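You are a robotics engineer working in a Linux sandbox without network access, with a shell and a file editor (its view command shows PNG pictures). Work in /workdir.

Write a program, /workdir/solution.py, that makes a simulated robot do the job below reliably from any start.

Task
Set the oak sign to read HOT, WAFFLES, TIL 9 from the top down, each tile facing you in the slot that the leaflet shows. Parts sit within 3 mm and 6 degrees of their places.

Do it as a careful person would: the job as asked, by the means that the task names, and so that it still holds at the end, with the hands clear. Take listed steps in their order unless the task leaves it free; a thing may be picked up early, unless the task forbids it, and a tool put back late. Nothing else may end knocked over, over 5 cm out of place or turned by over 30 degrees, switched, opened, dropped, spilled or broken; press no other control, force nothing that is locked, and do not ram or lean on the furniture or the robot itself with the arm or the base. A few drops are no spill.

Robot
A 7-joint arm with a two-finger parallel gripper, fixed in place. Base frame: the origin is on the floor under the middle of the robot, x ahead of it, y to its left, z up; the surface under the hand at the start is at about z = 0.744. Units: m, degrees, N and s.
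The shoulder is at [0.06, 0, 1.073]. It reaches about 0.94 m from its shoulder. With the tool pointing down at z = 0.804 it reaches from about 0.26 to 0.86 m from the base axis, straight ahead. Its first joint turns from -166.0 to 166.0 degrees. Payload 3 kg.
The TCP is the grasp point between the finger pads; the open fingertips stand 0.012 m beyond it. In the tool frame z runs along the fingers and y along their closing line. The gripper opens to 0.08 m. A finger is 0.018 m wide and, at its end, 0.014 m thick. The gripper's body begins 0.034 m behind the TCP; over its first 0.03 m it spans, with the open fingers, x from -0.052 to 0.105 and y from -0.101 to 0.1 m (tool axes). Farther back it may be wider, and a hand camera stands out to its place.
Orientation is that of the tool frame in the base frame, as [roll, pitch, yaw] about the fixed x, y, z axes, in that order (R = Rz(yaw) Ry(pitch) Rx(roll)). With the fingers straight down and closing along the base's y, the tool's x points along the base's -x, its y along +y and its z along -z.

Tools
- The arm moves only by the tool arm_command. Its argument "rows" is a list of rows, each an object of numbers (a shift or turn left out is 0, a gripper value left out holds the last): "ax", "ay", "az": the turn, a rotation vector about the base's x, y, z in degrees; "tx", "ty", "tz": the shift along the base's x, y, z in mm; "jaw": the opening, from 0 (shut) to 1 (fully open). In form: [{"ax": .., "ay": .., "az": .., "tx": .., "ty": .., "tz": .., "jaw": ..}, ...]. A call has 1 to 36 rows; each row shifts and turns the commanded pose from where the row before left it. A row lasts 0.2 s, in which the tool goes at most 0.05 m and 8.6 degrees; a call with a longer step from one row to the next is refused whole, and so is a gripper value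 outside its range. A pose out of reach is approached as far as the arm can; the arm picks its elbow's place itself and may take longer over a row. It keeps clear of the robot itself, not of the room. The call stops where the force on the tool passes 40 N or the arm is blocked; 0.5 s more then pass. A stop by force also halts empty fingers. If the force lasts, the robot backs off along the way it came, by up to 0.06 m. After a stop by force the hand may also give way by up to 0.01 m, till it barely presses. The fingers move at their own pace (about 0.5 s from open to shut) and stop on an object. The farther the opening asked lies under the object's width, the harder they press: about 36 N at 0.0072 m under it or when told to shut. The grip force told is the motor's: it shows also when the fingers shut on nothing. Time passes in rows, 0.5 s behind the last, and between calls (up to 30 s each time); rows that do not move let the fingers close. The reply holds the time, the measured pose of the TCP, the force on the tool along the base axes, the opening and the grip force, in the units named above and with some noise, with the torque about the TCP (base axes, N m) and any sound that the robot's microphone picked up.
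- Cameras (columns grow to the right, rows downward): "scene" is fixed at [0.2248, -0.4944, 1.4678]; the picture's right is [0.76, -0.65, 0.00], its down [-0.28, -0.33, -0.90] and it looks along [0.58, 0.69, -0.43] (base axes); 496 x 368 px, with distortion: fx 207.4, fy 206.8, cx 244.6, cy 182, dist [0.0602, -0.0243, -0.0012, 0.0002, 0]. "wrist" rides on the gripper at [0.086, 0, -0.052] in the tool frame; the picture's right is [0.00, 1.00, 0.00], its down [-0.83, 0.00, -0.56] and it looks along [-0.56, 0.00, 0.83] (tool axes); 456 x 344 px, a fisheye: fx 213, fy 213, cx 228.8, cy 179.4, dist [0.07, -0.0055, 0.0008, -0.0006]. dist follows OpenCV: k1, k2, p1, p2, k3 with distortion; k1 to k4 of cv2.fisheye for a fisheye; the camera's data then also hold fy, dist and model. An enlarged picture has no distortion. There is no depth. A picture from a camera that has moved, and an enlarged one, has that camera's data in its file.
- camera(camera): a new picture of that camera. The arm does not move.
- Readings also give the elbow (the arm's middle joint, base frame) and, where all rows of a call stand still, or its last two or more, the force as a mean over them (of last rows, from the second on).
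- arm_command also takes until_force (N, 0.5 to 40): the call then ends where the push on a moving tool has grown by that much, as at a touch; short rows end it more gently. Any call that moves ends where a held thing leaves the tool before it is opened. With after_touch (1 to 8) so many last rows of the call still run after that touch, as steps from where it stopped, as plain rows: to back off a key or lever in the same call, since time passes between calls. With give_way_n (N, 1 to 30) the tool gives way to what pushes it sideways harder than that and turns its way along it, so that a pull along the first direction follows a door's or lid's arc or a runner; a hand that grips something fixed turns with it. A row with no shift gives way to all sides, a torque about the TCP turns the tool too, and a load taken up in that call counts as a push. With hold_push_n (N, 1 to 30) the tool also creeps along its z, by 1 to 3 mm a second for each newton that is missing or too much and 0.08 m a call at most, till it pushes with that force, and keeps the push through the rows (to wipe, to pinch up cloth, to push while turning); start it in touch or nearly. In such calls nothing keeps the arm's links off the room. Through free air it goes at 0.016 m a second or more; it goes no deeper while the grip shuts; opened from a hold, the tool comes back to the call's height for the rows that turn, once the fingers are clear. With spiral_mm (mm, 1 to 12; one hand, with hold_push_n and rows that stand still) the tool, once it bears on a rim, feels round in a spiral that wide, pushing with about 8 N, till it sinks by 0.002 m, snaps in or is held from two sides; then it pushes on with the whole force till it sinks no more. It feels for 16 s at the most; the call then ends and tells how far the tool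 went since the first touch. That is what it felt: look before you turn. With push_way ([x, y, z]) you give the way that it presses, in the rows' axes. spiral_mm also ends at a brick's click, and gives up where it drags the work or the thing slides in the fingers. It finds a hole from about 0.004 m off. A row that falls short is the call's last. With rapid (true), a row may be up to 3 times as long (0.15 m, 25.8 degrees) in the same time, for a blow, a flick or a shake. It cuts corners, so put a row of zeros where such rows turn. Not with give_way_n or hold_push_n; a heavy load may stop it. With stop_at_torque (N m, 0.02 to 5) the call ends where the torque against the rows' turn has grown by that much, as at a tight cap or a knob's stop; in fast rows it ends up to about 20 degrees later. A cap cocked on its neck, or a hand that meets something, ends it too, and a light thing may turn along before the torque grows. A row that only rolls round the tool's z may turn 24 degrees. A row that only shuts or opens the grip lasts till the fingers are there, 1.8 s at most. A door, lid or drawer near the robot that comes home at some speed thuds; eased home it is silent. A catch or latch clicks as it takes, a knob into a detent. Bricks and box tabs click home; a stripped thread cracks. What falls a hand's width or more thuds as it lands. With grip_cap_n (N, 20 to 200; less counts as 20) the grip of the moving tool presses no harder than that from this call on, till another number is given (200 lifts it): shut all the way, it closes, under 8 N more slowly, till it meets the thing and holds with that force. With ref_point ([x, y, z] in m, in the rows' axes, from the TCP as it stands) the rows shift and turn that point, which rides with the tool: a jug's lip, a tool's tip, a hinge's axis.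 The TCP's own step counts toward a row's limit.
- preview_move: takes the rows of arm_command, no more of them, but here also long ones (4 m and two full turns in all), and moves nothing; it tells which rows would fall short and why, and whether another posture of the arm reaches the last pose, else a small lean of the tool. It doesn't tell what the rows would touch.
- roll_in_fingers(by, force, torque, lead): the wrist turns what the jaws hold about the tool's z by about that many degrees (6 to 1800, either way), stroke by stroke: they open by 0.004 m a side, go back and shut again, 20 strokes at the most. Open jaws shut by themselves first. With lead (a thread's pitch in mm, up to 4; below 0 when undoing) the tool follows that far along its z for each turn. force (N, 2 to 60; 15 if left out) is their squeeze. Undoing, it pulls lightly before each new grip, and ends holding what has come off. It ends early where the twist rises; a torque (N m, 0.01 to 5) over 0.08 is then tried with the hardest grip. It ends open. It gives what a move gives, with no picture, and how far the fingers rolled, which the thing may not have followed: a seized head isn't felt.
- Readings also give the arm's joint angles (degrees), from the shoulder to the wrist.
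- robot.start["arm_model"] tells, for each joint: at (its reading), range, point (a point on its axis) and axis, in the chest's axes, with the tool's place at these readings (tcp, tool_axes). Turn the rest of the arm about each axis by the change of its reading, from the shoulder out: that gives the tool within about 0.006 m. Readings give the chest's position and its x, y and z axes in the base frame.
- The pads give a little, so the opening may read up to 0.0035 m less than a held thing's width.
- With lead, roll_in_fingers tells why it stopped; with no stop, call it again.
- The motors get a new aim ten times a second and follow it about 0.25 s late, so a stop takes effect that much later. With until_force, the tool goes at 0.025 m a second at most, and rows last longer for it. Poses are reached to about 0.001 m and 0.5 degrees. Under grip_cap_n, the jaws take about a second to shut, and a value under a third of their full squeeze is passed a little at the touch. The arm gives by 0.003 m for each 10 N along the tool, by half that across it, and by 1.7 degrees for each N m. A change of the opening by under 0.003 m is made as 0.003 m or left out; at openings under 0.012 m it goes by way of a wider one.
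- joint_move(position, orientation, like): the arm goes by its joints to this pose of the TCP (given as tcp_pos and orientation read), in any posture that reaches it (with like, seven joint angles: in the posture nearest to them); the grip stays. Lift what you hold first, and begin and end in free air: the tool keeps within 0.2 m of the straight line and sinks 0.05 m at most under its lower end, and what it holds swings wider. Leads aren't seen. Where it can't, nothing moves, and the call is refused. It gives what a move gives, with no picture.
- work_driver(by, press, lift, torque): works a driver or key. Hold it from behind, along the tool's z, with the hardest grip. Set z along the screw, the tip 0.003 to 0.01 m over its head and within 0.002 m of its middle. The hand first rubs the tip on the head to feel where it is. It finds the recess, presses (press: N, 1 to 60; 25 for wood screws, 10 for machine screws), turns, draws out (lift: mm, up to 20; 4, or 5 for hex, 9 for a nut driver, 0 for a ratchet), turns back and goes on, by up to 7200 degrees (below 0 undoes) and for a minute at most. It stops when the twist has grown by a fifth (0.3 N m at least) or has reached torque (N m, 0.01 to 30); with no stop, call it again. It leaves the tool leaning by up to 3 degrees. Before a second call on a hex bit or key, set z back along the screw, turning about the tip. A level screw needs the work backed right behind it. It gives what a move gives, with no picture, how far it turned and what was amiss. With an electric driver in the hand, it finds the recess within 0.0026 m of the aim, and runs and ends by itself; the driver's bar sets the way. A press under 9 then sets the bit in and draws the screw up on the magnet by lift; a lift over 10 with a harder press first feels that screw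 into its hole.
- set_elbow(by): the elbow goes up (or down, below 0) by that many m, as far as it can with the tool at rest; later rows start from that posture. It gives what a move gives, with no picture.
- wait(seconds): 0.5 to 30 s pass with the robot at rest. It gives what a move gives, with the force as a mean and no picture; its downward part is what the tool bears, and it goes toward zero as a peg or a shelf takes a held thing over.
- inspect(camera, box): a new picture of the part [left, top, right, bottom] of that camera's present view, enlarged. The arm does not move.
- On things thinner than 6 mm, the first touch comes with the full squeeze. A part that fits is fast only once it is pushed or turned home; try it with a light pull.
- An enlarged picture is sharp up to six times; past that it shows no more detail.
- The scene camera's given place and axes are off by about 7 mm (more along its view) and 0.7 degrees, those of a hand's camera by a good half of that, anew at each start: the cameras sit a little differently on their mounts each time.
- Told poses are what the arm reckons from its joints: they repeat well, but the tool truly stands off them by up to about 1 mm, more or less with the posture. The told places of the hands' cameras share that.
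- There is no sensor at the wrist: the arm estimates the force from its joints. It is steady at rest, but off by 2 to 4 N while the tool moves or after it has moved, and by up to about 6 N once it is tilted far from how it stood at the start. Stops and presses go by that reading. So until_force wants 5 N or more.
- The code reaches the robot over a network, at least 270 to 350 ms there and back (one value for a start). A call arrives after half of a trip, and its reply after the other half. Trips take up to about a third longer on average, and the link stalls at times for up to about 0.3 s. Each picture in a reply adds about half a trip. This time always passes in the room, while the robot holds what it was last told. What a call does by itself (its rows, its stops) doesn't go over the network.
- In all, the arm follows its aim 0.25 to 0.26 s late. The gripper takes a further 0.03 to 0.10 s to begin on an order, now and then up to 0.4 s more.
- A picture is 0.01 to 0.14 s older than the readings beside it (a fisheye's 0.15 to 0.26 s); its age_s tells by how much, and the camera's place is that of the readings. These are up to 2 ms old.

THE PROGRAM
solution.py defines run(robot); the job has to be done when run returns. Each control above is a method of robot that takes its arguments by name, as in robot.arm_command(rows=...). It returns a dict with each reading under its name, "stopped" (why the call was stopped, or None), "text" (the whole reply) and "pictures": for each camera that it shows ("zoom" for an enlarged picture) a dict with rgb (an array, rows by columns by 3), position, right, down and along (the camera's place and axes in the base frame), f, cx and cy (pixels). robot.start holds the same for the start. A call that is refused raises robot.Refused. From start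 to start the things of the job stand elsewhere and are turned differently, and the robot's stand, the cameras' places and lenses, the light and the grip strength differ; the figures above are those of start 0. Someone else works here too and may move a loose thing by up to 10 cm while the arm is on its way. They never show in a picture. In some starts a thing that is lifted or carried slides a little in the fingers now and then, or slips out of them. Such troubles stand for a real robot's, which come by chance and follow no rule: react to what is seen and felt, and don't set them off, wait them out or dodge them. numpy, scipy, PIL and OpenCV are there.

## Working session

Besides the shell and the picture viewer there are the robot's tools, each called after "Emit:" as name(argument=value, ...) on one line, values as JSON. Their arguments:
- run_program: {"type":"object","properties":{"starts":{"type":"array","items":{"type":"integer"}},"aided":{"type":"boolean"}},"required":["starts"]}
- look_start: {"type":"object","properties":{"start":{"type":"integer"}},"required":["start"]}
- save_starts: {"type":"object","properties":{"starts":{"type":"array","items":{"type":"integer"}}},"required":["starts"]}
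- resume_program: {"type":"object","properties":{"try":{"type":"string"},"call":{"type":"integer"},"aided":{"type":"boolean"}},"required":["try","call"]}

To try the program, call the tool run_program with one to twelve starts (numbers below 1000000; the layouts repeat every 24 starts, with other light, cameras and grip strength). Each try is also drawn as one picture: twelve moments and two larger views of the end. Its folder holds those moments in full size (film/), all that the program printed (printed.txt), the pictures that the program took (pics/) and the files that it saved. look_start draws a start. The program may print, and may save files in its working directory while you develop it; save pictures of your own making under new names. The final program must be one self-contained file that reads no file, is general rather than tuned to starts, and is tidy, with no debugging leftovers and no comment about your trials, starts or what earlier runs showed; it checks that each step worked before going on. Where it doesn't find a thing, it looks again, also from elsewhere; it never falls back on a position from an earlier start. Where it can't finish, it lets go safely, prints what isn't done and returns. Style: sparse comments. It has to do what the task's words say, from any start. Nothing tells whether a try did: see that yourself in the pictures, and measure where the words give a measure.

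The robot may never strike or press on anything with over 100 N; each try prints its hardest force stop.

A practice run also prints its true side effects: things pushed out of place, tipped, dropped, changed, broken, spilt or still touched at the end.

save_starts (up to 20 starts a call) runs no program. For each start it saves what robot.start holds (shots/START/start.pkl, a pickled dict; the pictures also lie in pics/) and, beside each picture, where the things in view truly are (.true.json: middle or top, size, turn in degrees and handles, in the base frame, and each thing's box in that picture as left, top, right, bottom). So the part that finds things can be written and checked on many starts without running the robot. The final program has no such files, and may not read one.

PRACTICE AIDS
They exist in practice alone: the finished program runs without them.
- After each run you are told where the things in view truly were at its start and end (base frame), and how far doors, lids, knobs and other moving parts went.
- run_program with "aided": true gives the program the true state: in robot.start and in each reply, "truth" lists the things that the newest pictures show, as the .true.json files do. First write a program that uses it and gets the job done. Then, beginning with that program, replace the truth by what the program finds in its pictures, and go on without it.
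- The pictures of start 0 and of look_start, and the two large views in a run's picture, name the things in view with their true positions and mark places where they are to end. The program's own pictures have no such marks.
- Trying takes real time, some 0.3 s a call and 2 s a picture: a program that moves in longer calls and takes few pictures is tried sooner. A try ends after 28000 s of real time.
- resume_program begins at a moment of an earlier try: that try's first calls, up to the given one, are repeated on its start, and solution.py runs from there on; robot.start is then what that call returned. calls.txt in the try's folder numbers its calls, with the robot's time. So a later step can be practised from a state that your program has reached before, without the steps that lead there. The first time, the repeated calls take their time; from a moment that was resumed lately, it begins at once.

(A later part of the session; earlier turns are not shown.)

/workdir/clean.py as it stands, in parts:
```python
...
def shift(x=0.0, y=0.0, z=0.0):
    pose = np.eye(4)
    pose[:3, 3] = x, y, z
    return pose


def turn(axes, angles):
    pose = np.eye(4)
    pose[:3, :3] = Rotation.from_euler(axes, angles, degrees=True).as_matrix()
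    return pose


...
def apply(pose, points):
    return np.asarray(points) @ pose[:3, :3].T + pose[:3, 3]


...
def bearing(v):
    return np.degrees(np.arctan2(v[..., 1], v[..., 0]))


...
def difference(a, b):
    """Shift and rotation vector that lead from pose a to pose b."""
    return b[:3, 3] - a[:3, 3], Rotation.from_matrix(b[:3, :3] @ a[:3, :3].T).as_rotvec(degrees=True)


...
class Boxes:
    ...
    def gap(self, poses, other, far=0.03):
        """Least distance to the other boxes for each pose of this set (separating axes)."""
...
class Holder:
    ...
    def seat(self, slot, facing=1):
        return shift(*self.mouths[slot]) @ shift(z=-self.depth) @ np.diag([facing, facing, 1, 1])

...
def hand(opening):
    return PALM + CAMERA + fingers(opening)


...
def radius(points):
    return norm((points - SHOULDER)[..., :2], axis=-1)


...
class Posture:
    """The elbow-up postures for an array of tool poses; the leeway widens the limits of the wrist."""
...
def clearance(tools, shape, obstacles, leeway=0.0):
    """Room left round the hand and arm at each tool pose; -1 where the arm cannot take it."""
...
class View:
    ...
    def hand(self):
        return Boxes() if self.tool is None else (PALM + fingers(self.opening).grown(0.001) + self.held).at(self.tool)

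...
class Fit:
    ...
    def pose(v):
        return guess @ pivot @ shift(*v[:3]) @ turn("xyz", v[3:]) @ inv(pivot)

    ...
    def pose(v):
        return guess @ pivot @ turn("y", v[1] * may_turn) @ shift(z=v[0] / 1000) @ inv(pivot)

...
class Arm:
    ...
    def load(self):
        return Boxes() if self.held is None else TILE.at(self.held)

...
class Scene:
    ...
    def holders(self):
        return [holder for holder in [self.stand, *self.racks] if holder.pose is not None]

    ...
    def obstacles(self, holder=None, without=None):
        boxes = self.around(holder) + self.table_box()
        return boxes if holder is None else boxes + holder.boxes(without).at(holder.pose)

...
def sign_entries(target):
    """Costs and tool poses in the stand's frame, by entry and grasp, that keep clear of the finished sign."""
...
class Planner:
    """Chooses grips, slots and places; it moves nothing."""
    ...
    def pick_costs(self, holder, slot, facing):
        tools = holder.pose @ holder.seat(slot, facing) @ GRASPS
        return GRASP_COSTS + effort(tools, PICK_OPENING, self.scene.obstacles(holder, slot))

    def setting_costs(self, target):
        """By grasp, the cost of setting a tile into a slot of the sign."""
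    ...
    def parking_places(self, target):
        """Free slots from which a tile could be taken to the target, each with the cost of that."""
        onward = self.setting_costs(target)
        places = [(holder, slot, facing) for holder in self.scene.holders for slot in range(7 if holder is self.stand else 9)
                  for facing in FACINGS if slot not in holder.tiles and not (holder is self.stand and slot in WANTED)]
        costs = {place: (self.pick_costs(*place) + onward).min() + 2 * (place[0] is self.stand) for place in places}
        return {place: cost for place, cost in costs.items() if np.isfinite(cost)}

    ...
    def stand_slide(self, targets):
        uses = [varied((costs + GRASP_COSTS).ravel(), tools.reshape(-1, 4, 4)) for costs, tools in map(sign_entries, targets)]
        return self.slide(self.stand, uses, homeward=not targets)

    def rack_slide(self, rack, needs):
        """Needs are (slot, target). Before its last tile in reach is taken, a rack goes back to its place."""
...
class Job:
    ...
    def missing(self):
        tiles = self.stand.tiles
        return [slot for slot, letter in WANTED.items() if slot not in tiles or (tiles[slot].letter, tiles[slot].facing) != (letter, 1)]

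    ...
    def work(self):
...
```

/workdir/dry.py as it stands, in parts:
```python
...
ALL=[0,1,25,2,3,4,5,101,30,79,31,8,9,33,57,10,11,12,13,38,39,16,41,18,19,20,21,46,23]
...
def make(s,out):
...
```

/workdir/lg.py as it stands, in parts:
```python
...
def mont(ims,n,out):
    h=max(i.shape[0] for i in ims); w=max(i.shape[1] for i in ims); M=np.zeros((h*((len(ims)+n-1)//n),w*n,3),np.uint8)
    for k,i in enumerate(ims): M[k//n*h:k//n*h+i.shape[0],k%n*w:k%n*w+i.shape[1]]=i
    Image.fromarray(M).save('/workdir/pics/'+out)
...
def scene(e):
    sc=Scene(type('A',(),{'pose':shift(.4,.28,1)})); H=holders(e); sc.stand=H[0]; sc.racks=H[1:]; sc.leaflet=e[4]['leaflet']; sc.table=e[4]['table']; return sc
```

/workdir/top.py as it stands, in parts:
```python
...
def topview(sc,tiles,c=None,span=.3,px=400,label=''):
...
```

```bash
cd /workdir && for s in 1014 1020 1022; do echo == $s; grep -E "SLIDE|AGAIN|TROUBLE|LOOSE|STOP|LAID" runs/024_start$s/out.txt | cut -c1-330; done
```

```text
== 1014
[39] find_again AGAIN stand (557.8,481.1,742.2,-126.5) home (579.1,545.5,742.8,-127.4) 0.9s
[39] slide SLIDE stand grip [125.  50. 100.] goal (555.1,473.5,742.8,-127.4) got (557.8,481.1,742.2,-126.5) 1.0s
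[50] find_again AGAIN rack (432.3,667.0,742.0,160.4) home (346.8,743.0,742.3,157.4) 0.5s
[50] slide SLIDE rack grip [-56.  70.  57.] goal (436.9,669.8,742.8,157.4) got (432.3,667.0,742.0,160.4) 0.7s
[75] find_again AGAIN rack (696.5,260.2,742.0,122.6) home (756.7,303.3,742.2,122.5) 0.6s
[75] slide SLIDE rack grip [ 0.  0. 57.] goal (697.6,259.0,742.7,122.5) got (696.5,260.2,742.0,122.6) 0.8s
[221] find_again AGAIN rack (416.6,621.6,742.4,138.7) home (346.8,743.0,742.3,157.4) 0.4s
[221] slide SLIDE rack grip [ 0.  0. 57.] goal (417.2,622.3,742.7,136.4) got (416.6,621.6,742.4,138.7) 0.5s
[276] find_again AGAIN rack (754.6,302.9,742.1,119.2) home (756.7,303.3,742.2,122.5) 0.4s
[276] slide SLIDE rack grip [56.  0. 57.] goal (756.7,303.3,742.2,122.5) got (754.6,302.9,742.1,119.2) 0.5s
[301] find_again AGAIN rack (322.1,715.3,742.1,139.4) home (346.8,743.0,742.3,157.4) 0.4s
[301] slide SLIDE rack grip [-59.3 -70.   56.5] goal (322.8,719.0,742.3,136.4) got (322.1,715.3,742.1,139.4) 0.5s
[308]    mv slide<arrange<<genexpr> 15 t=634.7 err [-11.6 -44.3  -2.8] [-0.6  0.4  0.5] F [0.4, -1.8, 2.0] w 0.05 J [ 41  28  -2 115   2  37 -16] STOP stopped in row 8: the force on the tool passed its limit at 40 N (the readings are from after the stop); the commanded pose is now the measured one
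[312] find_again AGAIN stand (563.1,498.2,742.3,-127.1) home (579.1,545.5,742.8,-127.4) 0.9s
[312] slide SLIDE stand grip [125.  50. 100.] goal (579.1,545.5,742.8,-127.4) got (563.1,498.2,742.3,-127.1) 1.1s
[318]    mv slide<arrange<<genexpr> 15 t=652.6 err [-10.2 -34.1  -3. ] [-0.3  0.2  0.2] F [-1.2, -3.9, 1.2] w 0.05 J [ 41  29  -2 114   1  37 -15] STOP stopped in row 8: the force on the tool passed its limit at 40 N (the readings are from after the stop); the commanded pose is now the measured one
[322] find_again AGAIN stand (567.1,511.2,742.4,-127.3) home (579.1,545.5,742.8,-127.4) 1.0s
[322] slide SLIDE stand grip [125.  50. 100.] goal (579.1,545.5,742.8,-127.4) got (567.1,511.2,742.4,-127.3) 1.1s
[332] find_again AGAIN stand (576.1,538.2,742.0,-127.8) home (579.1,545.5,742.8,-127.4) 0.9s
[332] slide SLIDE stand grip [125.  50. 100.] goal (579.1,545.5,742.8,-127.4) got (576.1,538.2,742.0,-127.8) 1.1s
== 1020
[39] find_again AGAIN stand (564.3,490.8,748.5,119.9) home (603.6,521.1,749.0,138.1) 0.9s
[39] slide SLIDE stand grip [-66.  50. 100.] goal (567.6,497.1,749.0,120.1) got (564.3,490.8,748.5,119.9) 1.0s
[109] find_again AGAIN rack (336.8,698.1,748.6,-177.3) home (362.6,728.7,748.4,164.3) 0.5s
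[109] slide SLIDE rack grip [52.7 70.  56.5] goal (334.5,701.0,748.9,-174.7) got (336.8,698.1,748.6,-177.3) 0.6s
[178]    mv move<travel<go 19 t=384.5 err [ 197.  -408.5   39.7] [ 0.1 -0.2 40.9] F [-1.2, 0.0, 0.9] w 0.0 J [  22   29   -8  100   -1   44 -145] STOP stopped in row 4: the held thing left the tool; the commanded pose is now the measured one
[178] TROUBLE in insert a tile slipped out of the fingers
[185] dark_spots LOOSE [[769.3 137.9 780.7] [657.3 321.9 762. ] [609.3 305.9 762. ] [481.3  73.9 762. ] [693.3 357.9 762. ]] 0.1s
[192] find_tile LOOSE [776.  137.1 771.2] normal [ 0. -0. 10.] up [ 6.1 -7.9 -0. ] 0.90 1.8s
[192] loose_grasp LOOSE at [ 0.  11.9 46. ] closing [-10.   0.   0.] polar [  9.7   0.7   0.8 -62.1  13.3   7. ] open 50 0.2s
[202] put_down LAID [459.8 225.3 779.3] normal [ 8.7 -5.  -0. ] up [ 0.  0. 10.] polar [  28.1    0.5    0.9 -238.2   63.8   39.8] 0.3s
[209] find_tile LOOSE [459.5 225.2 778.5] normal [ 8.7 -5.  -0. ] up [ 0. -0. 10.] 0.78 1.6s
[209] loose_grasp LOOSE at [-0.  0. 51.] closing [ -0. -10.   0.] polar [  29.4    0.5    0.8 -149.4    0.    -0. ] open 22 0.3s
[314] find_again AGAIN rack (359.9,730.2,748.6,166.8) home (362.6,728.7,748.4,164.3) 0.4s
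[314] slide SLIDE rack grip [ 0. 70. 57.] goal (362.6,728.7,748.4,164.3) got (359.9,730.2,748.6,166.8) 0.5s
[321]    mv slide<arrange<<genexpr> 21 t=698.1 err [-75.6 -43.6  -3. ] [  0.   -0.  -17.5] F [-0.5, -0.7, 1.5] w 0.05 J [ 24  33  11 106  -9  41 -81] STOP stopped in row 4: the force on the tool passed its limit at 40 N (the readings are from after the stop); the commanded pose is now the measured one
[325] find_again AGAIN stand (569.0,491.2,748.5,121.1) home (603.6,521.1,749.0,138.1) 1.0s
[325] slide SLIDE stand grip [-125.   50.  100.] goal (603.6,521.1,749.0,138.1) got (569.0,491.2,748.5,121.1) 1.1s
[335] find_again AGAIN stand (607.6,518.6,748.5,138.5) home (603.6,521.1,749.0,138.1) 1.0s
[335] slide SLIDE stand grip [-125.   50.  100.] goal (603.6,521.1,749.0,138.1) got (607.6,518.6,748.5,138.5) 1.2s
== 1022
[33]    mv slide<arrange<fetch 19 t=101.7 err [-2.4  0.1 -3.9] [-0.1  0.1 -0.7] F [-1.5, 1.2, 0.2] w 0.0502 J [  3  28 -10 119   8  35 -67] STOP stopped in row 19: the force on the tool passed its limit at 40 N (the readings are from after the stop); the commanded pose is now the measured one
[37] find_again AGAIN stand (729.2,-46.1,741.0,52.9) home (812.2,-37.4,740.9,54.5) 0.9s
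[37] slide SLIDE stand grip [-66.  50. 100.] goal (728.2,-49.4,740.9,54.5) got (729.2,-46.1,741.0,52.9) 1.0s
[48] find_again AGAIN rack (651.1,-340.7,740.5,81.6) home (726.6,-370.4,740.1,81.2) 0.5s
[48] slide SLIDE rack grip [ 0.  0. 57.] goal (652.4,-341.2,740.8,81.2) got (651.1,-340.7,740.5,81.6) 0.7s
[208]    mv move<rise<pick 4 t=441.2 err [-0.3  0.4 -0.3] [ 0.2 -0.   0.2] F [0.0, -0.5, -0.8] w 0.0 J [ -30   52    4   73   -3   54 -108] STOP stopped in row 4: the held thing left the tool; the commanded pose is now the measured one
[208] TROUBLE in pick a tile slipped out of the fingers
[214] dark_spots LOOSE [[ 721.5 -352.   772.6] [ 629.5 -200.   753.9] [ 637.5 -148.   815.8]] 0.1s
[221] find_tile LOOSE [ 721.6 -352.1  775.9] normal [ 9.9 -1.4  0.1] up [-0.1  0.  10. ] 0.86 1.7s
[267] find_again AGAIN rack (725.4,-369.7,740.1,78.3) home (726.6,-370.4,740.1,81.2) 0.4s
[267] slide SLIDE rack grip [56.  0. 57.] goal (726.6,-370.4,740.1,81.2) got (725.4,-369.7,740.1,78.3) 0.5s
[305]    mv slide<arrange<<genexpr> 19 t=640.7 err [-70.6  -4.7  -3. ] [-0.1  0.3 -0.7] F [-0.4, -1.6, 0.3] w 0.05 J [  2  27 -13 120  10  34 -72] STOP stopped in row 7: the force on the tool passed its limit at 43 N (the readings are from after the stop); the commanded pose is now the measured one
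[309] find_again AGAIN stand (744.1,-44.8,741.1,54.1) home (812.2,-37.4,740.9,54.5) 1.0s
[309] slide SLIDE stand grip [-125.   50.  100.] goal (812.2,-37.4,740.9,54.5) got (744.1,-44.8,741.1,54.1) 1.2s
[315]    mv slide<arrange<<genexpr> 16 t=659.2 err [-49.9  -4.9  -3.2] [-0.1 -0.1  0.6] F [6.2, -0.5, -0.9] w 0.05 J [  1  29 -12 116  10  36 -73] STOP stopped in row 7: the force on the tool passed its limit at 40 N (the readings are from after the stop); the commanded pose is now the measured one
[319] find_again AGAIN stand (762.5,-43.5,740.9,55.1) home (812.2,-37.4,740.9,54.5) 1.0s
[319] slide SLIDE stand grip [-125.   50.  100.] goal (812.2,-37.4,740.9,54.5) got (762.5,-43.5,740.9,55.1) 1.2s
[329] find_again AGAIN stand (810.3,-36.9,740.7,55.9) home (812.2,-37.4,740.9,54.5) 1.0s
[329] slide SLIDE stand grip [-125.   50.  100.] goal (812.2,-37.4,740.9,54.5) got (810.3,-36.9,740.7,55.9) 1.2s
```

```bash
cd /workdir && grep -E "^\[(29[0-9]|30[0-9]|31[0-4])\]" runs/024_start1020/out.txt | grep -v " mv " | cut -c1-200; cat top.py | head -30; cat > t18.py <<'E'
from top import *
L=load(24,1020)
sc=scene(L[303]); 
H=holders(L[30]); 
for h,g in zip(sc.holders,H): h.home=g.pose
pl=Planner(sc)
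for h in sc.holders: print(h.name,{k:(t.letter,t.facing) for k,t in h.tiles.items()})
r=[h for h in sc.racks if any(t.letter=='9' for t in h.tiles.values())][0]; k=[k for k,t in r.tiles.items() if t.letter=='9'][0]
print(np.isfinite(pl.pick_costs(r,k,r.tiles[k].facing)).sum(), np.isfinite(pl.setting_costs(19)).sum(), len(pl.parking_places(19)))
print(pl.stand_slide([19]), pl.rack_slide(r,[(k,19)]))
mont([topview(sc,[r.pose@r.seat(k)],span=.5,px=600,label='')],1,'a.png')
E
python t18.py
```

```text
[290]    joint_move raise_elbow<go<approach 0 t=634.6 err [-0.   0.3 -0.1] [-0.1  0.4  0.2] F [-1.6, 0.5, -1.0] w 0.022 J [28 36 -8 94  6 50 35] 
[291]   fit rack 0.88 n=227 d=0.4 (752.1,228.4,748.9,162.0)
[295] pick I rack 5 side 1 tilt 0 tip [  0. -11.] 0.1s
[297]   fit stand 0.77 n=110 d=0.6 (564.5,490.4,748.9,119.9)
[298] fit_slip [0.  0.  0.5] [ 0. -0.  0.] 0.0s
[304]   fit stand 0.67 n=315 d=0.4 (564.7,490.6,748.9,119.9)
[304] insert stand 16 1 -> True  0.5s
[306]   fit rack 0.91 n=183 d=0.8 (336.8,697.8,748.9,-177.2)
[314] best_fit rack (359.9,730.2,748.6,166.8) 0.84 0.4s
[314] find_again AGAIN rack (359.9,730.2,748.6,166.8) home (362.6,728.7,748.4,164.3) 0.4s
[314] read_tiles 1P+0.97 66+0.93 79+0.97 0.0s
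[314] slide SLIDE rack grip [ 0. 70. 57.] goal (362.6,728.7,748.4,164.3) got (359.9,730.2,748.6,166.8) 0.5s
from lg import *
def topview(sc,tiles,c=None,span=.3,px=400,label=''):
    c=middle_of(tiles[0]) if c is None else c
    im=np.full((px,px,3),255,np.uint8)
    def P(p): q=(np.asarray(p)[...,:2]-c[:2])/span*px/2; return np.int32(np.stack([px/2-q[...,1],px/2-q[...,0]],-1))
    def bx(B,col):
        for f,h in zip(B.frames,B.halves):
            hull=cv2.convexHull(P(Boxes(f,h).corners())); cv2.fillPoly(im,[hull],col); cv2.polylines(im,[hull],True,(90,90,90))
    bx(sc.clutter(),(170,200,255))
    for h in sc.holders: bx(Boxes(h.body.frames[::-1],h.body.halves[::-1]).at(h.pose),(230,200,140)); bx(h.tile_boxes().at(h.pose),(0,0,0))
    for T in tiles: bx(TILE.at(T),(255,0,0))
    for r in (.4,.6,.8): cv2.circle(im,tuple(P(SHOULDER).tolist()),int(r/span*px/2),(0,170,0))
    cv2.putText(im,label,(4,16),0,.5,(0,0,200)); cv2.rectangle(im,(0,0),(px-1,px-1),(0,0,0))
    return im
def flat(x,y,z,up): return level(x,y,z-.0035,bearing(np.array(up))-90)@LYING
stand {4: ('T', 1), 3: ('O', 1), 2: ('H', 1), 11: ('L', 1), 7: ('W', 1), 9: ('F', 1), 8: ('A', 1), 13: ('S', 1), 12: ('E', 1), 10: ('F', 1), 15: ('T', 1), 17: ('L', 1)}
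rack {8: ('M', 1)}
rack {1: ('P', 1), 6: ('6', 1), 7: ('9', 1)}
48 0 0
None None
```

View /workdir/pics/a.png

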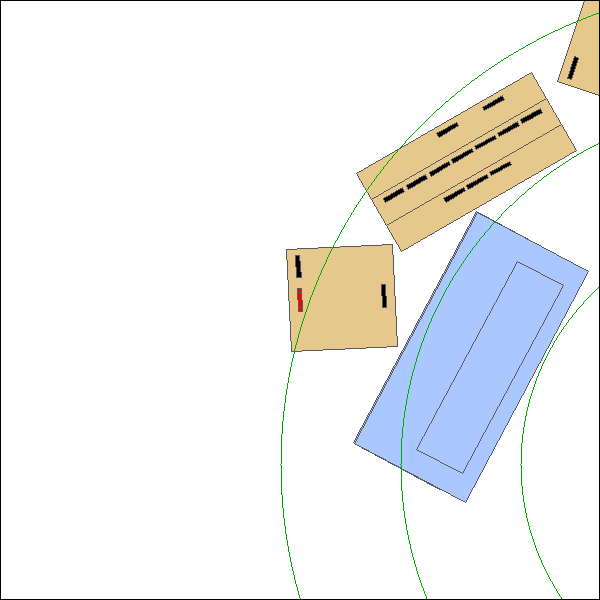

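```bash
cd /workdir && cat >> t18.py <<'E'
costs,tools=sign_entries(19); ok=np.isfinite(costs); T=sc.stand.pose@tools[ok]; p=Posture(T)
print(ok.sum(),p.possible.sum(),p.stretch.min(),p.stretch.max(),p.roll.round())
ob=sc.obstacles(sc.stand,19)
print(np.round(clearance(T,hand(.015),ob)*1e3,1)); print(np.round(clearance(T,hand(.015),ob,20)*1e3,1)); print(np.round(hand(.015).gap(T,ob)*1e3,1))
E
python t18.py; cat dry.py dryall.sh
```

```text
stand {4: ('T', 1), 3: ('O', 1), 2: ('H', 1), 11: ('L', 1), 7: ('W', 1), 9: ('F', 1), 8: ('A', 1), 13: ('S', 1), 12: ('E', 1), 10: ('F', 1), 15: ('T', 1), 17: ('L', 1)}
rack {8: ('M', 1)}
rack {1: ('P', 1), 6: ('6', 1), 7: ('9', 1)}
48 0 0
None None
42 0 0.725615253238824 0.7493905012265534 [153. -27. 154. 153. -26. -27. 153. -27. 153. -27. 154. 153. -26. -27. 154. 153. -26. -27. 153. -27. 153. -27. 153. 153. -27. -27. 156. 150. -24. -30. 153. 153. -27. -27. 156. 155. 150. 150. -24.
 -25. -30. -30.]
[-1000. -1000. -1000. -1000. -1000. -1000. -1000. -1000. -1000. -1000. -1000. -1000. -1000. -1000. -1000. -1000. -1000. -1000. -1000. -1000. -1000. -1000. -1000. -1000. -1000. -1000. -1000. -1000.
 -1000. -1000. -1000. -1000. -1000. -1000. -1000. -1000. -1000. -1000. -1000. -1000. -1000. -1000.]
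[-1000. -1000. -1000. -1000. -1000. -1000. -1000. -1000. -1000. -1000. -1000. -1000. -1000. -1000. -1000. -1000. -1000. -1000. -1000. -1000. -1000. -1000. -1000. -1000. -1000. -1000. -1000. -1000.
 -1000. -1000. -1000. -1000. -1000. -1000. -1000. -1000. -1000. -1000. -1000. -1000. -1000. -1000.]
[3.2 3.2 3.4 3.2 3.4 3.2 3.1 3.1 3.3 3.3 3.4 3.1 3.4 3.1 5.4 3.3 5.4 3.3 5.4 5.4 7.1 7.1 5.4 5.4 5.4 5.4 4.3 4.3 4.3 4.3 7.1 7.1 7.1 7.1 4.3 4.3 4.3 4.3 4.3 4.3 4.3 4.3]
from lg import *
import sys,os,truth
def tp(s):
    T=truth.load(s); z=T[0]['foot_top_z'][0]; g=lambda t:level(*t['centre'][:2],z,t['yaw'])
    lf=[g(t) for t in T if 'leaflet' in t['name']]
    return g(T[0]),[g([t for t in T if t['name']=='letter h tile'][0]),g([t for t in T if t['name']=='letter t tile'][1])],lf[0] if lf else None
KN={1:(10,1),25:(11,25),9:(10,9),57:(11,81),13:(11,13)}
ALL=[0,1,25,2,3,4,5,101,30,79,31,8,9,33,57,10,11,12,13,38,39,16,41,18,19,20,21,46,23]
def layout(s):
    S,R,L=tp(s)
    if s in KN: L=list(load(*KN[s]).values())[-1][4]['leaflet'].copy(); L[2,3]=S[2,3]
    if s==31: a=tp(79); L=S@inv(a[0])@a[2]
    if s==5: L=level(*(S[:2,3]+.4*unit(S[:2,3])),S[2,3],bearing(S[:3,3])-90)
    if L is None: L=level(*(S[:2,3]+.45*unit(S[:2,3]@turn('z',50)[:2,:2])),S[2,3],0)
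    return S,R,L
class Fake:
    Refused=Exception
    def __init__(s,k): s.start=truth.start(k); s.pose=shift(*s.start['tcp_pos'])@turn('xyz',s.start['orientation']); s.w=.08; s.t=0; s.expect=.007
    def arm_command(s,rows,**k):
        for r in rows:
            v=np.array([r.get(q,0) for q in ROW_KEYS]); assert norm(v[:3])<=50 and norm(v[3:])<=8.6
            s.pose=s.pose.copy(); s.pose[:3,3]+=v[:3]/1000; s.pose[:3,:3]=Rotation.from_rotvec(v[3:],degrees=True).as_matrix()@s.pose[:3,:3]
            if 'jaw' in r: s.w=r['jaw']*.08 or s.expect
        s.t+=.2*len(rows)+.9
        return dict(tcp_pos=s.pose[:3,3],orientation=Rotation.from_matrix(s.pose[:3,:3]).as_euler('xyz',degrees=True),width=s.w,ft_force=[0,0,0],stopped=None,elbow=Posture(s.pose[None]).elbow[0])
def make(s,out):
    S,R,L=layout(s); rb=Fake(s); J=Job(rb); sc=J.scene; sc.table=S[2,3]; sc.stand.pose=sc.stand.home=S; sc.leaflet=L
    for p,l in zip(R,('AEFFHILLM','OPSTTW69')):
        r=new_rack(); r.pose=r.home=p; r.tiles={k:Tile(c) for k,c in enumerate(l)}; sc.racks.append(r)
    g=square(.4,.05).reshape(-1,3); g=g[norm(g,axis=1)<.41]+S[:3,3]; sc.on_table=np.r_[sc.on_table,g[(g[:,:2]@unit(S[:2,3])>.4)&(radius(g)<.95)]]
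    sc.survey=lambda:J.arm.rise(1.13-J.arm.aim[2,3]); sc.read_tiles=lambda *a:None; sc.check=lambda *a:True; sc.find_again=lambda h:None; J.check_grip=lambda knocked:True
    def seated(h,fs):
        k=fs[0][0]
        if not(h is sc.stand and k in WANTED): out.append(f'(park {h.name}{k})')
        return []
    sc.unseated=seated; J.arm.raise_elbow=lambda f:None
    tk=J.take
    def take(tool,expected,*a,**k): rb.expect=expected; tk(tool,expected,*a,**k)
    J.take=take; pk=J.pick; sl=J.slide
    def pick(h,k,g,t): a=round(np.degrees(np.arcsin(g[0,2]))); out.append(WANTED[t]+(f'{a:+d}' if abs(a)>9 else '')); pk(h,k,g,t)
    def slide(h,g,o,goal,*a): out.append(f'[{"S12"[sc.holders.index(h)]}:{norm((goal-h.pose)[:2,3])*1000:.0f}/{difference(h.pose,goal)[1][2]:.0f}]'); sl(h,g,o,goal,*a)
    J.pick,J.slide=pick,slide
    return J
if __name__=='__main__':
  for s in list(map(int,sys.argv[1:])) or ALL:
    out=[]; J=make(s,out); t=time.time(); clean.print=lambda *a:out.append(a[0][:60]) if a[0][:60] not in out else None
    try: J.work()
    except Trouble as e: out.append(str(e))
    print(s,' '.join(out),'| missing',J.missing(),'off',[int(apart(h.pose,h.home)*1000) for h in J.scene.holders],f'{J.arm.robot.t:.0f}s cpu {time.time()-t:.0f}',flush=True)
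OMP_NUM_THREADS=1 timeout 550 python dry.py 0 1 25 2 3 4 5 101 30 79 31 8 9 33 > d1.txt 2>&1 &
OMP_NUM_THREADS=1 timeout 550 python dry.py 57 10 11 12 13 38 39 16 41 18 19 20 21 46 23 > d2.txt 2>&1; wait; cat d1.txt d2.txt
```

```bash
cd /workdir && cat truth.py; ls shots | wc -l; cat > t19.py <<'E'
from lg import *
import truth,os
G={}
for s in sorted(map(int,os.listdir('shots'))):
    try: T=truth.load(s)
    except Exception as e: print(s,e); continue
    st=T[0]; lf=[t for t in T if 'leaflet' in t['name']]
    G.setdefault(s%24,{}).setdefault((round(st['centre'][0],2),round(st['centre'][1],2),round(st['yaw']),bool(lf)),[]).append(s)
for k in sorted(G): print(k,G[k])
E
python t19.py
```

```text
import json,pickle,numpy as np
def load(s):
    T={}
    for c in('scene','wrist'):
        for t in json.load(open(f'/workdir/shots/{s}/pics/000_{c}.true.json'))['things']:
            T[(t['name'],tuple(t['centre']))]=t
    return list(T.values())
def start(s): return pickle.load(open(f'/workdir/shots/{s}/start.pkl','rb'))
104
0 {(0.75, 0.02, -27, True): [0, 24, 48, 72]}
1 {(0.49, -0.32, 178, False): [1], (0.32, 0.49, -92, False): [25, 97]}
2 {(0.67, -0.23, -98, True): [2, 26, 50, 74]}
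3 {(0.57, 0.52, 105, True): [3, 51, 75], (0.57, 0.52, 105, False): [27]}
4 {(0.34, 0.67, -127, False): [4, 28, 52, 76, 100, 124]}
5 {(0.41, 0.34, 73, False): [5, 29, 53, 77, 125], (0.82, 0.16, -152, False): [101]}
6 {(0.58, 0.55, -127, False): [6], (0.58, 0.55, -127, True): [30, 54, 78]}
7 {(0.75, 0.01, -93, False): [7], (0.53, 0.52, 42, False): [31, 55, 103, 127, 151, 175], (0.75, 0.01, -93, True): [79]}
8 {(0.72, -0.22, 150, True): [8, 56, 80], (0.72, -0.22, 150, False): [32]}
9 {(0.23, 0.5, -145, False): [9], (0.82, 0.11, -10, True): [33, 105], (0.41, 0.39, 170, False): [57, 129]}
10 {(0.77, -0.15, -16, True): [10, 34, 58, 82]}
11 {(0.58, 0.46, -21, True): [11, 35, 83], (0.58, 0.46, -21, False): [59]}
12 {(0.8, -0.06, 93, True): [12, 36, 60, 84]}
13 {(0.52, 0.33, -105, False): [13, 37]}
14 {(0.81, -0.04, 54, False): [14], (0.81, -0.04, 54, True): [38, 62, 86]}
15 {(0.77, -0.12, 176, False): [15], (0.77, -0.12, 176, True): [39, 63, 87]}
16 {(0.59, 0.59, 46, True): [16, 40, 88], (0.59, 0.59, 46, False): [64]}
17 {(0.67, 0.38, 52, False): [17, 65], (0.67, 0.38, 52, True): [41, 89]}
18 {(0.71, 0.46, 21, True): [18, 42, 66, 90]}
19 {(0.61, 0.45, -124, True): [19, 43, 67, 91]}
20 {(0.62, 0.44, -7, True): [20, 44, 68], (0.62, 0.44, -7, False): [92]}
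21 {(0.22, 0.63, -114, False): [21, 45, 69, 93, 117, 141]}
22 {(0.8, -0.14, -15, False): [22], (0.8, -0.14, -15, True): [46, 70, 94]}
23 {(0.82, -0.03, 5, True): [23, 47, 71, 95]}
```

```bash
cd /workdir && cat > dry4.py <<'E'
import dry
from dry import *
from top import topview
_lay=dry.layout
AZ,DZ=float(os.environ.get('AZ',45)),float(os.environ.get('DZ',0.733))
def layout(s):
    S,R,L=_lay(s); az=bearing(S[:3,3]); M=shift(z=DZ-S[2,3])@turn('z',max(AZ-az,0) if AZ else 0)
    return M@S,[M@r for r in R],M@L
dry.layout=layout
if __name__=='__main__':
  for s in list(map(int,sys.argv[1:])) or ALL:
    out=[]; J=make(s,out); t=time.time(); clean.print=lambda *a:out.append(a[0][:60]) if a[0][:60] not in out else None
    try: J.work()
    except Trouble as e: out.append(str(e))
    print(s,' '.join(out),'| missing',J.missing(),'off',[(int(norm((h.pose-h.home)[:2,3])*1000),int(difference(h.pose,h.home)[1][2])) for h in J.scene.holders],f'{J.arm.robot.t:.0f}s cpu {time.time()-t:.0f}',flush=True)
    Image.fromarray(topview(J.scene,[],c=J.stand.pose[:3,3],span=.5,px=400,label=str(s))).save(f'pics/d4_{s}.png')
E
cat > dry4all.sh <<'E'
OMP_NUM_THREADS=1 timeout 570 python dry4.py 0 1 25 2 3 4 5 101 30 79 31 8 9 33 > d1.txt 2>&1 &
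OMP_NUM_THREADS=1 timeout 570 python dry4.py 57 10 11 12 13 38 39 16 41 18 19 20 21 46 23 > d2.txt 2>&1; wait; cat d1.txt d2.txt
E
sh dry4all.sh
```

```text
0 [1:127/0] H T O L F A W E F S L [1:128/0] I 9 T | missing [] off [(0, 0), (0, 0), (0, 0)] 377s cpu 13
1 H O T A E F F L S W I L T 9 | missing [] off [(0, 0), (0, 0), (0, 0)] 293s cpu 7
25 H O T A E F F L S W I L T 9 | missing [] off [(0, 0), (0, 0), (0, 0)] 287s cpu 8
2 [1:106/0] H T O L F A E F W S L [1:107/0] I 9 T | missing [] off [(0, 0), (0, 0), (0, 0)] 394s cpu 11
3 [S:60/-0] [2:21/-21] T H O L W F A S E F 9 T L I [2:22/21] [S:62/0] | missing [] off [(2, 0), (0, 0), (0, 0)] 347s cpu 14
4 [S:61/0] O [1:109/0] H T A E F F L S W L I T 9 [1:110/-0] [S:64/0] | missing [] off [(2, 0), (0, 0), (0, 0)] 350s cpu 14
5 [1:109/0] H O T A E F F L S W I L T 9 [1:110/0] | missing [] off [(0, 0), (0, 0), (0, 0)] 348s cpu 9
101 [S:111/-0] [2:129/0] T O H W S L F A E F 9 T L I [2:130/0] [S:113/0] | missing [] off [(2, 0), (0, 0), (0, 0)] 391s cpu 15
30 [S:65/0] [2:96/0] T [1:75/-0] H O L W F S A E F [2:60/-21] 9 L T [1:76/-0] I [2:139/0] [S:67/0] | missing [] off [(2, 0), (0, 0), (33, 20)] 419s cpu 19
79 The H or its slot is out of reach. O T The A or its slot is out of reach. The F or its slot is out of reach. The L or its slot is out of reach. The E or its slot is out of reach. S W The I or its slot is out of reach. 9 T | missing [2, 8, 9, 10, 11, 12, 16, 17] off [(0, 0), (0, 0), (0, 0)] 126s cpu 13
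31 H O T A E F S+16 F W L I L T 9 | missing [] off [(0, 0), (0, 0), (0, 0)] 298s cpu 8
8 [1:67/0] H T O L F W-16 A F E S L [1:68/0] I 9 T | missing [] off [(0, 0), (0, 0), (0, 0)] 351s cpu 12
9 O H T A E F F S L W I L T 9 | missing [] off [(0, 0), (0, 0), (0, 0)] 317s cpu 8
33 [S:103/0] [1:75/0] H T O L W F S A E F L 9 I T [1:76/0] [S:106/-0] | missing [] off [(2, 0), (0, 0), (0, 0)] 421s cpu 14
57 [1:54/-0] H O T A E F F L S W I L T 9 [1:55/-0] | missing [] off [(0, 0), (0, 0), (0, 0)] 346s cpu 13
10 [S:36/-0] T H [2:105/-0] O L W F S+16 A E F 9 L T I [2:106/0] [S:38/-0] | missing [] off [(2, 0), (0, 0), (0, 0)] 421s cpu 11
11 [1:81/-0] H [2:47/-0] T O L W F S F A E L 9 [1:81/-0] I T [2:48/-0] | missing [] off [(0, 0), (0, 0), (0, 0)] 416s cpu 11
12 [S:43/-27] T-16 O H L W F A S E F [2:60/-21] The 9 or its slot is out of reach. T L I [S:45/28] | missing [19] off [(1, 0), (0, 0), (60, 21)] 337s cpu 18
13 O T H S F E A W F L T I 9 L | missing [] off [(0, 0), (0, 0), (0, 0)] 298s cpu 8
38 [S:103/-0] [2:47/0] T [1:81/-0] H O L F W A E S F 9 L T [1:81/0] I [2:48/0] [S:106/0] | missing [] off [(2, 0), (0, 0), (0, 0)] 400s cpu 16
39 T O H W (park rack0) S L W-23 F F E A 9 T L I | missing [] off [(0, 0), (0, 0), (0, 0)] 366s cpu 9
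16 [S:48/-27] [2:62/-21] T [1:47/0] H O L W S+23 F F E A 9 L [2:62/21] T [1:48/0] I [S:50/28] | missing [] off [(1, 0), (0, 0), (0, 0)] 422s cpu 13
41 [S:68/-0] [2:95/-0] T [1:75/-0] H O L W F A S E F 9 L T I [2:96/0] [1:76/0] [S:70/0] | missing [] off [(2, 0), (0, 0), (0, 0)] 416s cpu 16
18 [S:38/-18] [S:36/-8] [2:87/-0] T [1:91/-0] H O L F W A S+16 E F 9 L T I [2:88/0] [1:92/0] [S:53/27] | missing [] off [(13, 0), (0, 0), (0, 0)] 437s cpu 15
19 [1:101/-0] H [2:54/-0] T O L F W-16 A E F S L 9 [1:101/-0] I T [2:55/0] | missing [] off [(0, 0), (0, 0), (0, 0)] 381s cpu 13
20 T H O L W F A S E F 9 L T I | missing [] off [(0, 0), (0, 0), (0, 0)] 348s cpu 7
21 [1:90/0] H O T A F E L F S W L I T 9 [1:91/-0] | missing [] off [(0, 0), (0, 0), (0, 0)] 322s cpu 10
46 [S:97/0] [2:45/-0] T O H W L S F F A E 9 T L I [2:46/0] [S:99/0] | missing [] off [(2, 0), (0, 0), (0, 0)] 535s cpu 15
23 [S:111/0] T H [2:54/0] O L W F S A E F 9 L T I [2:55/0] [S:113/0] | missing [] off [(2, 0), (0, 0), (0, 0)] 418s cpu 11
```

```bash
cd /workdir && cat > t20.py <<'E'
from dry4 import *
ims=[]
for s in (12,79):
    J=make(s,[]); ims.append(topview(J.scene,[],c=J.stand.pose[:3,3],span=.55,px=600,label=str(s)))
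    for r in J.scene.racks: print(np.round(radius(apply(r.pose,r.mouths)),3))
mont(ims,2,'a.png')
E
python t20.py; AZ=0 python -c "
from dry4 import *
J=make(79,[])
for r in J.scene.racks: print(np.round(radius(apply(r.pose,r.mouths)),3))
"
```

```text
[0.74 0.69 0.64 0.78 0.73 0.69 0.82 0.78 0.73]
[0.73 0.73 0.72 0.8  0.8  0.79 0.87 0.86 0.86]
[1.   0.94 0.89 1.   0.94 0.88 0.99 0.94 0.88]
[0.47 0.42 0.36 0.47 0.41 0.36 0.48 0.42 0.37]
[0.98 0.93 0.87 0.97 0.92 0.86 0.97 0.92 0.86]
[0.45 0.39 0.34 0.44 0.38 0.33 0.44 0.39 0.33]
```

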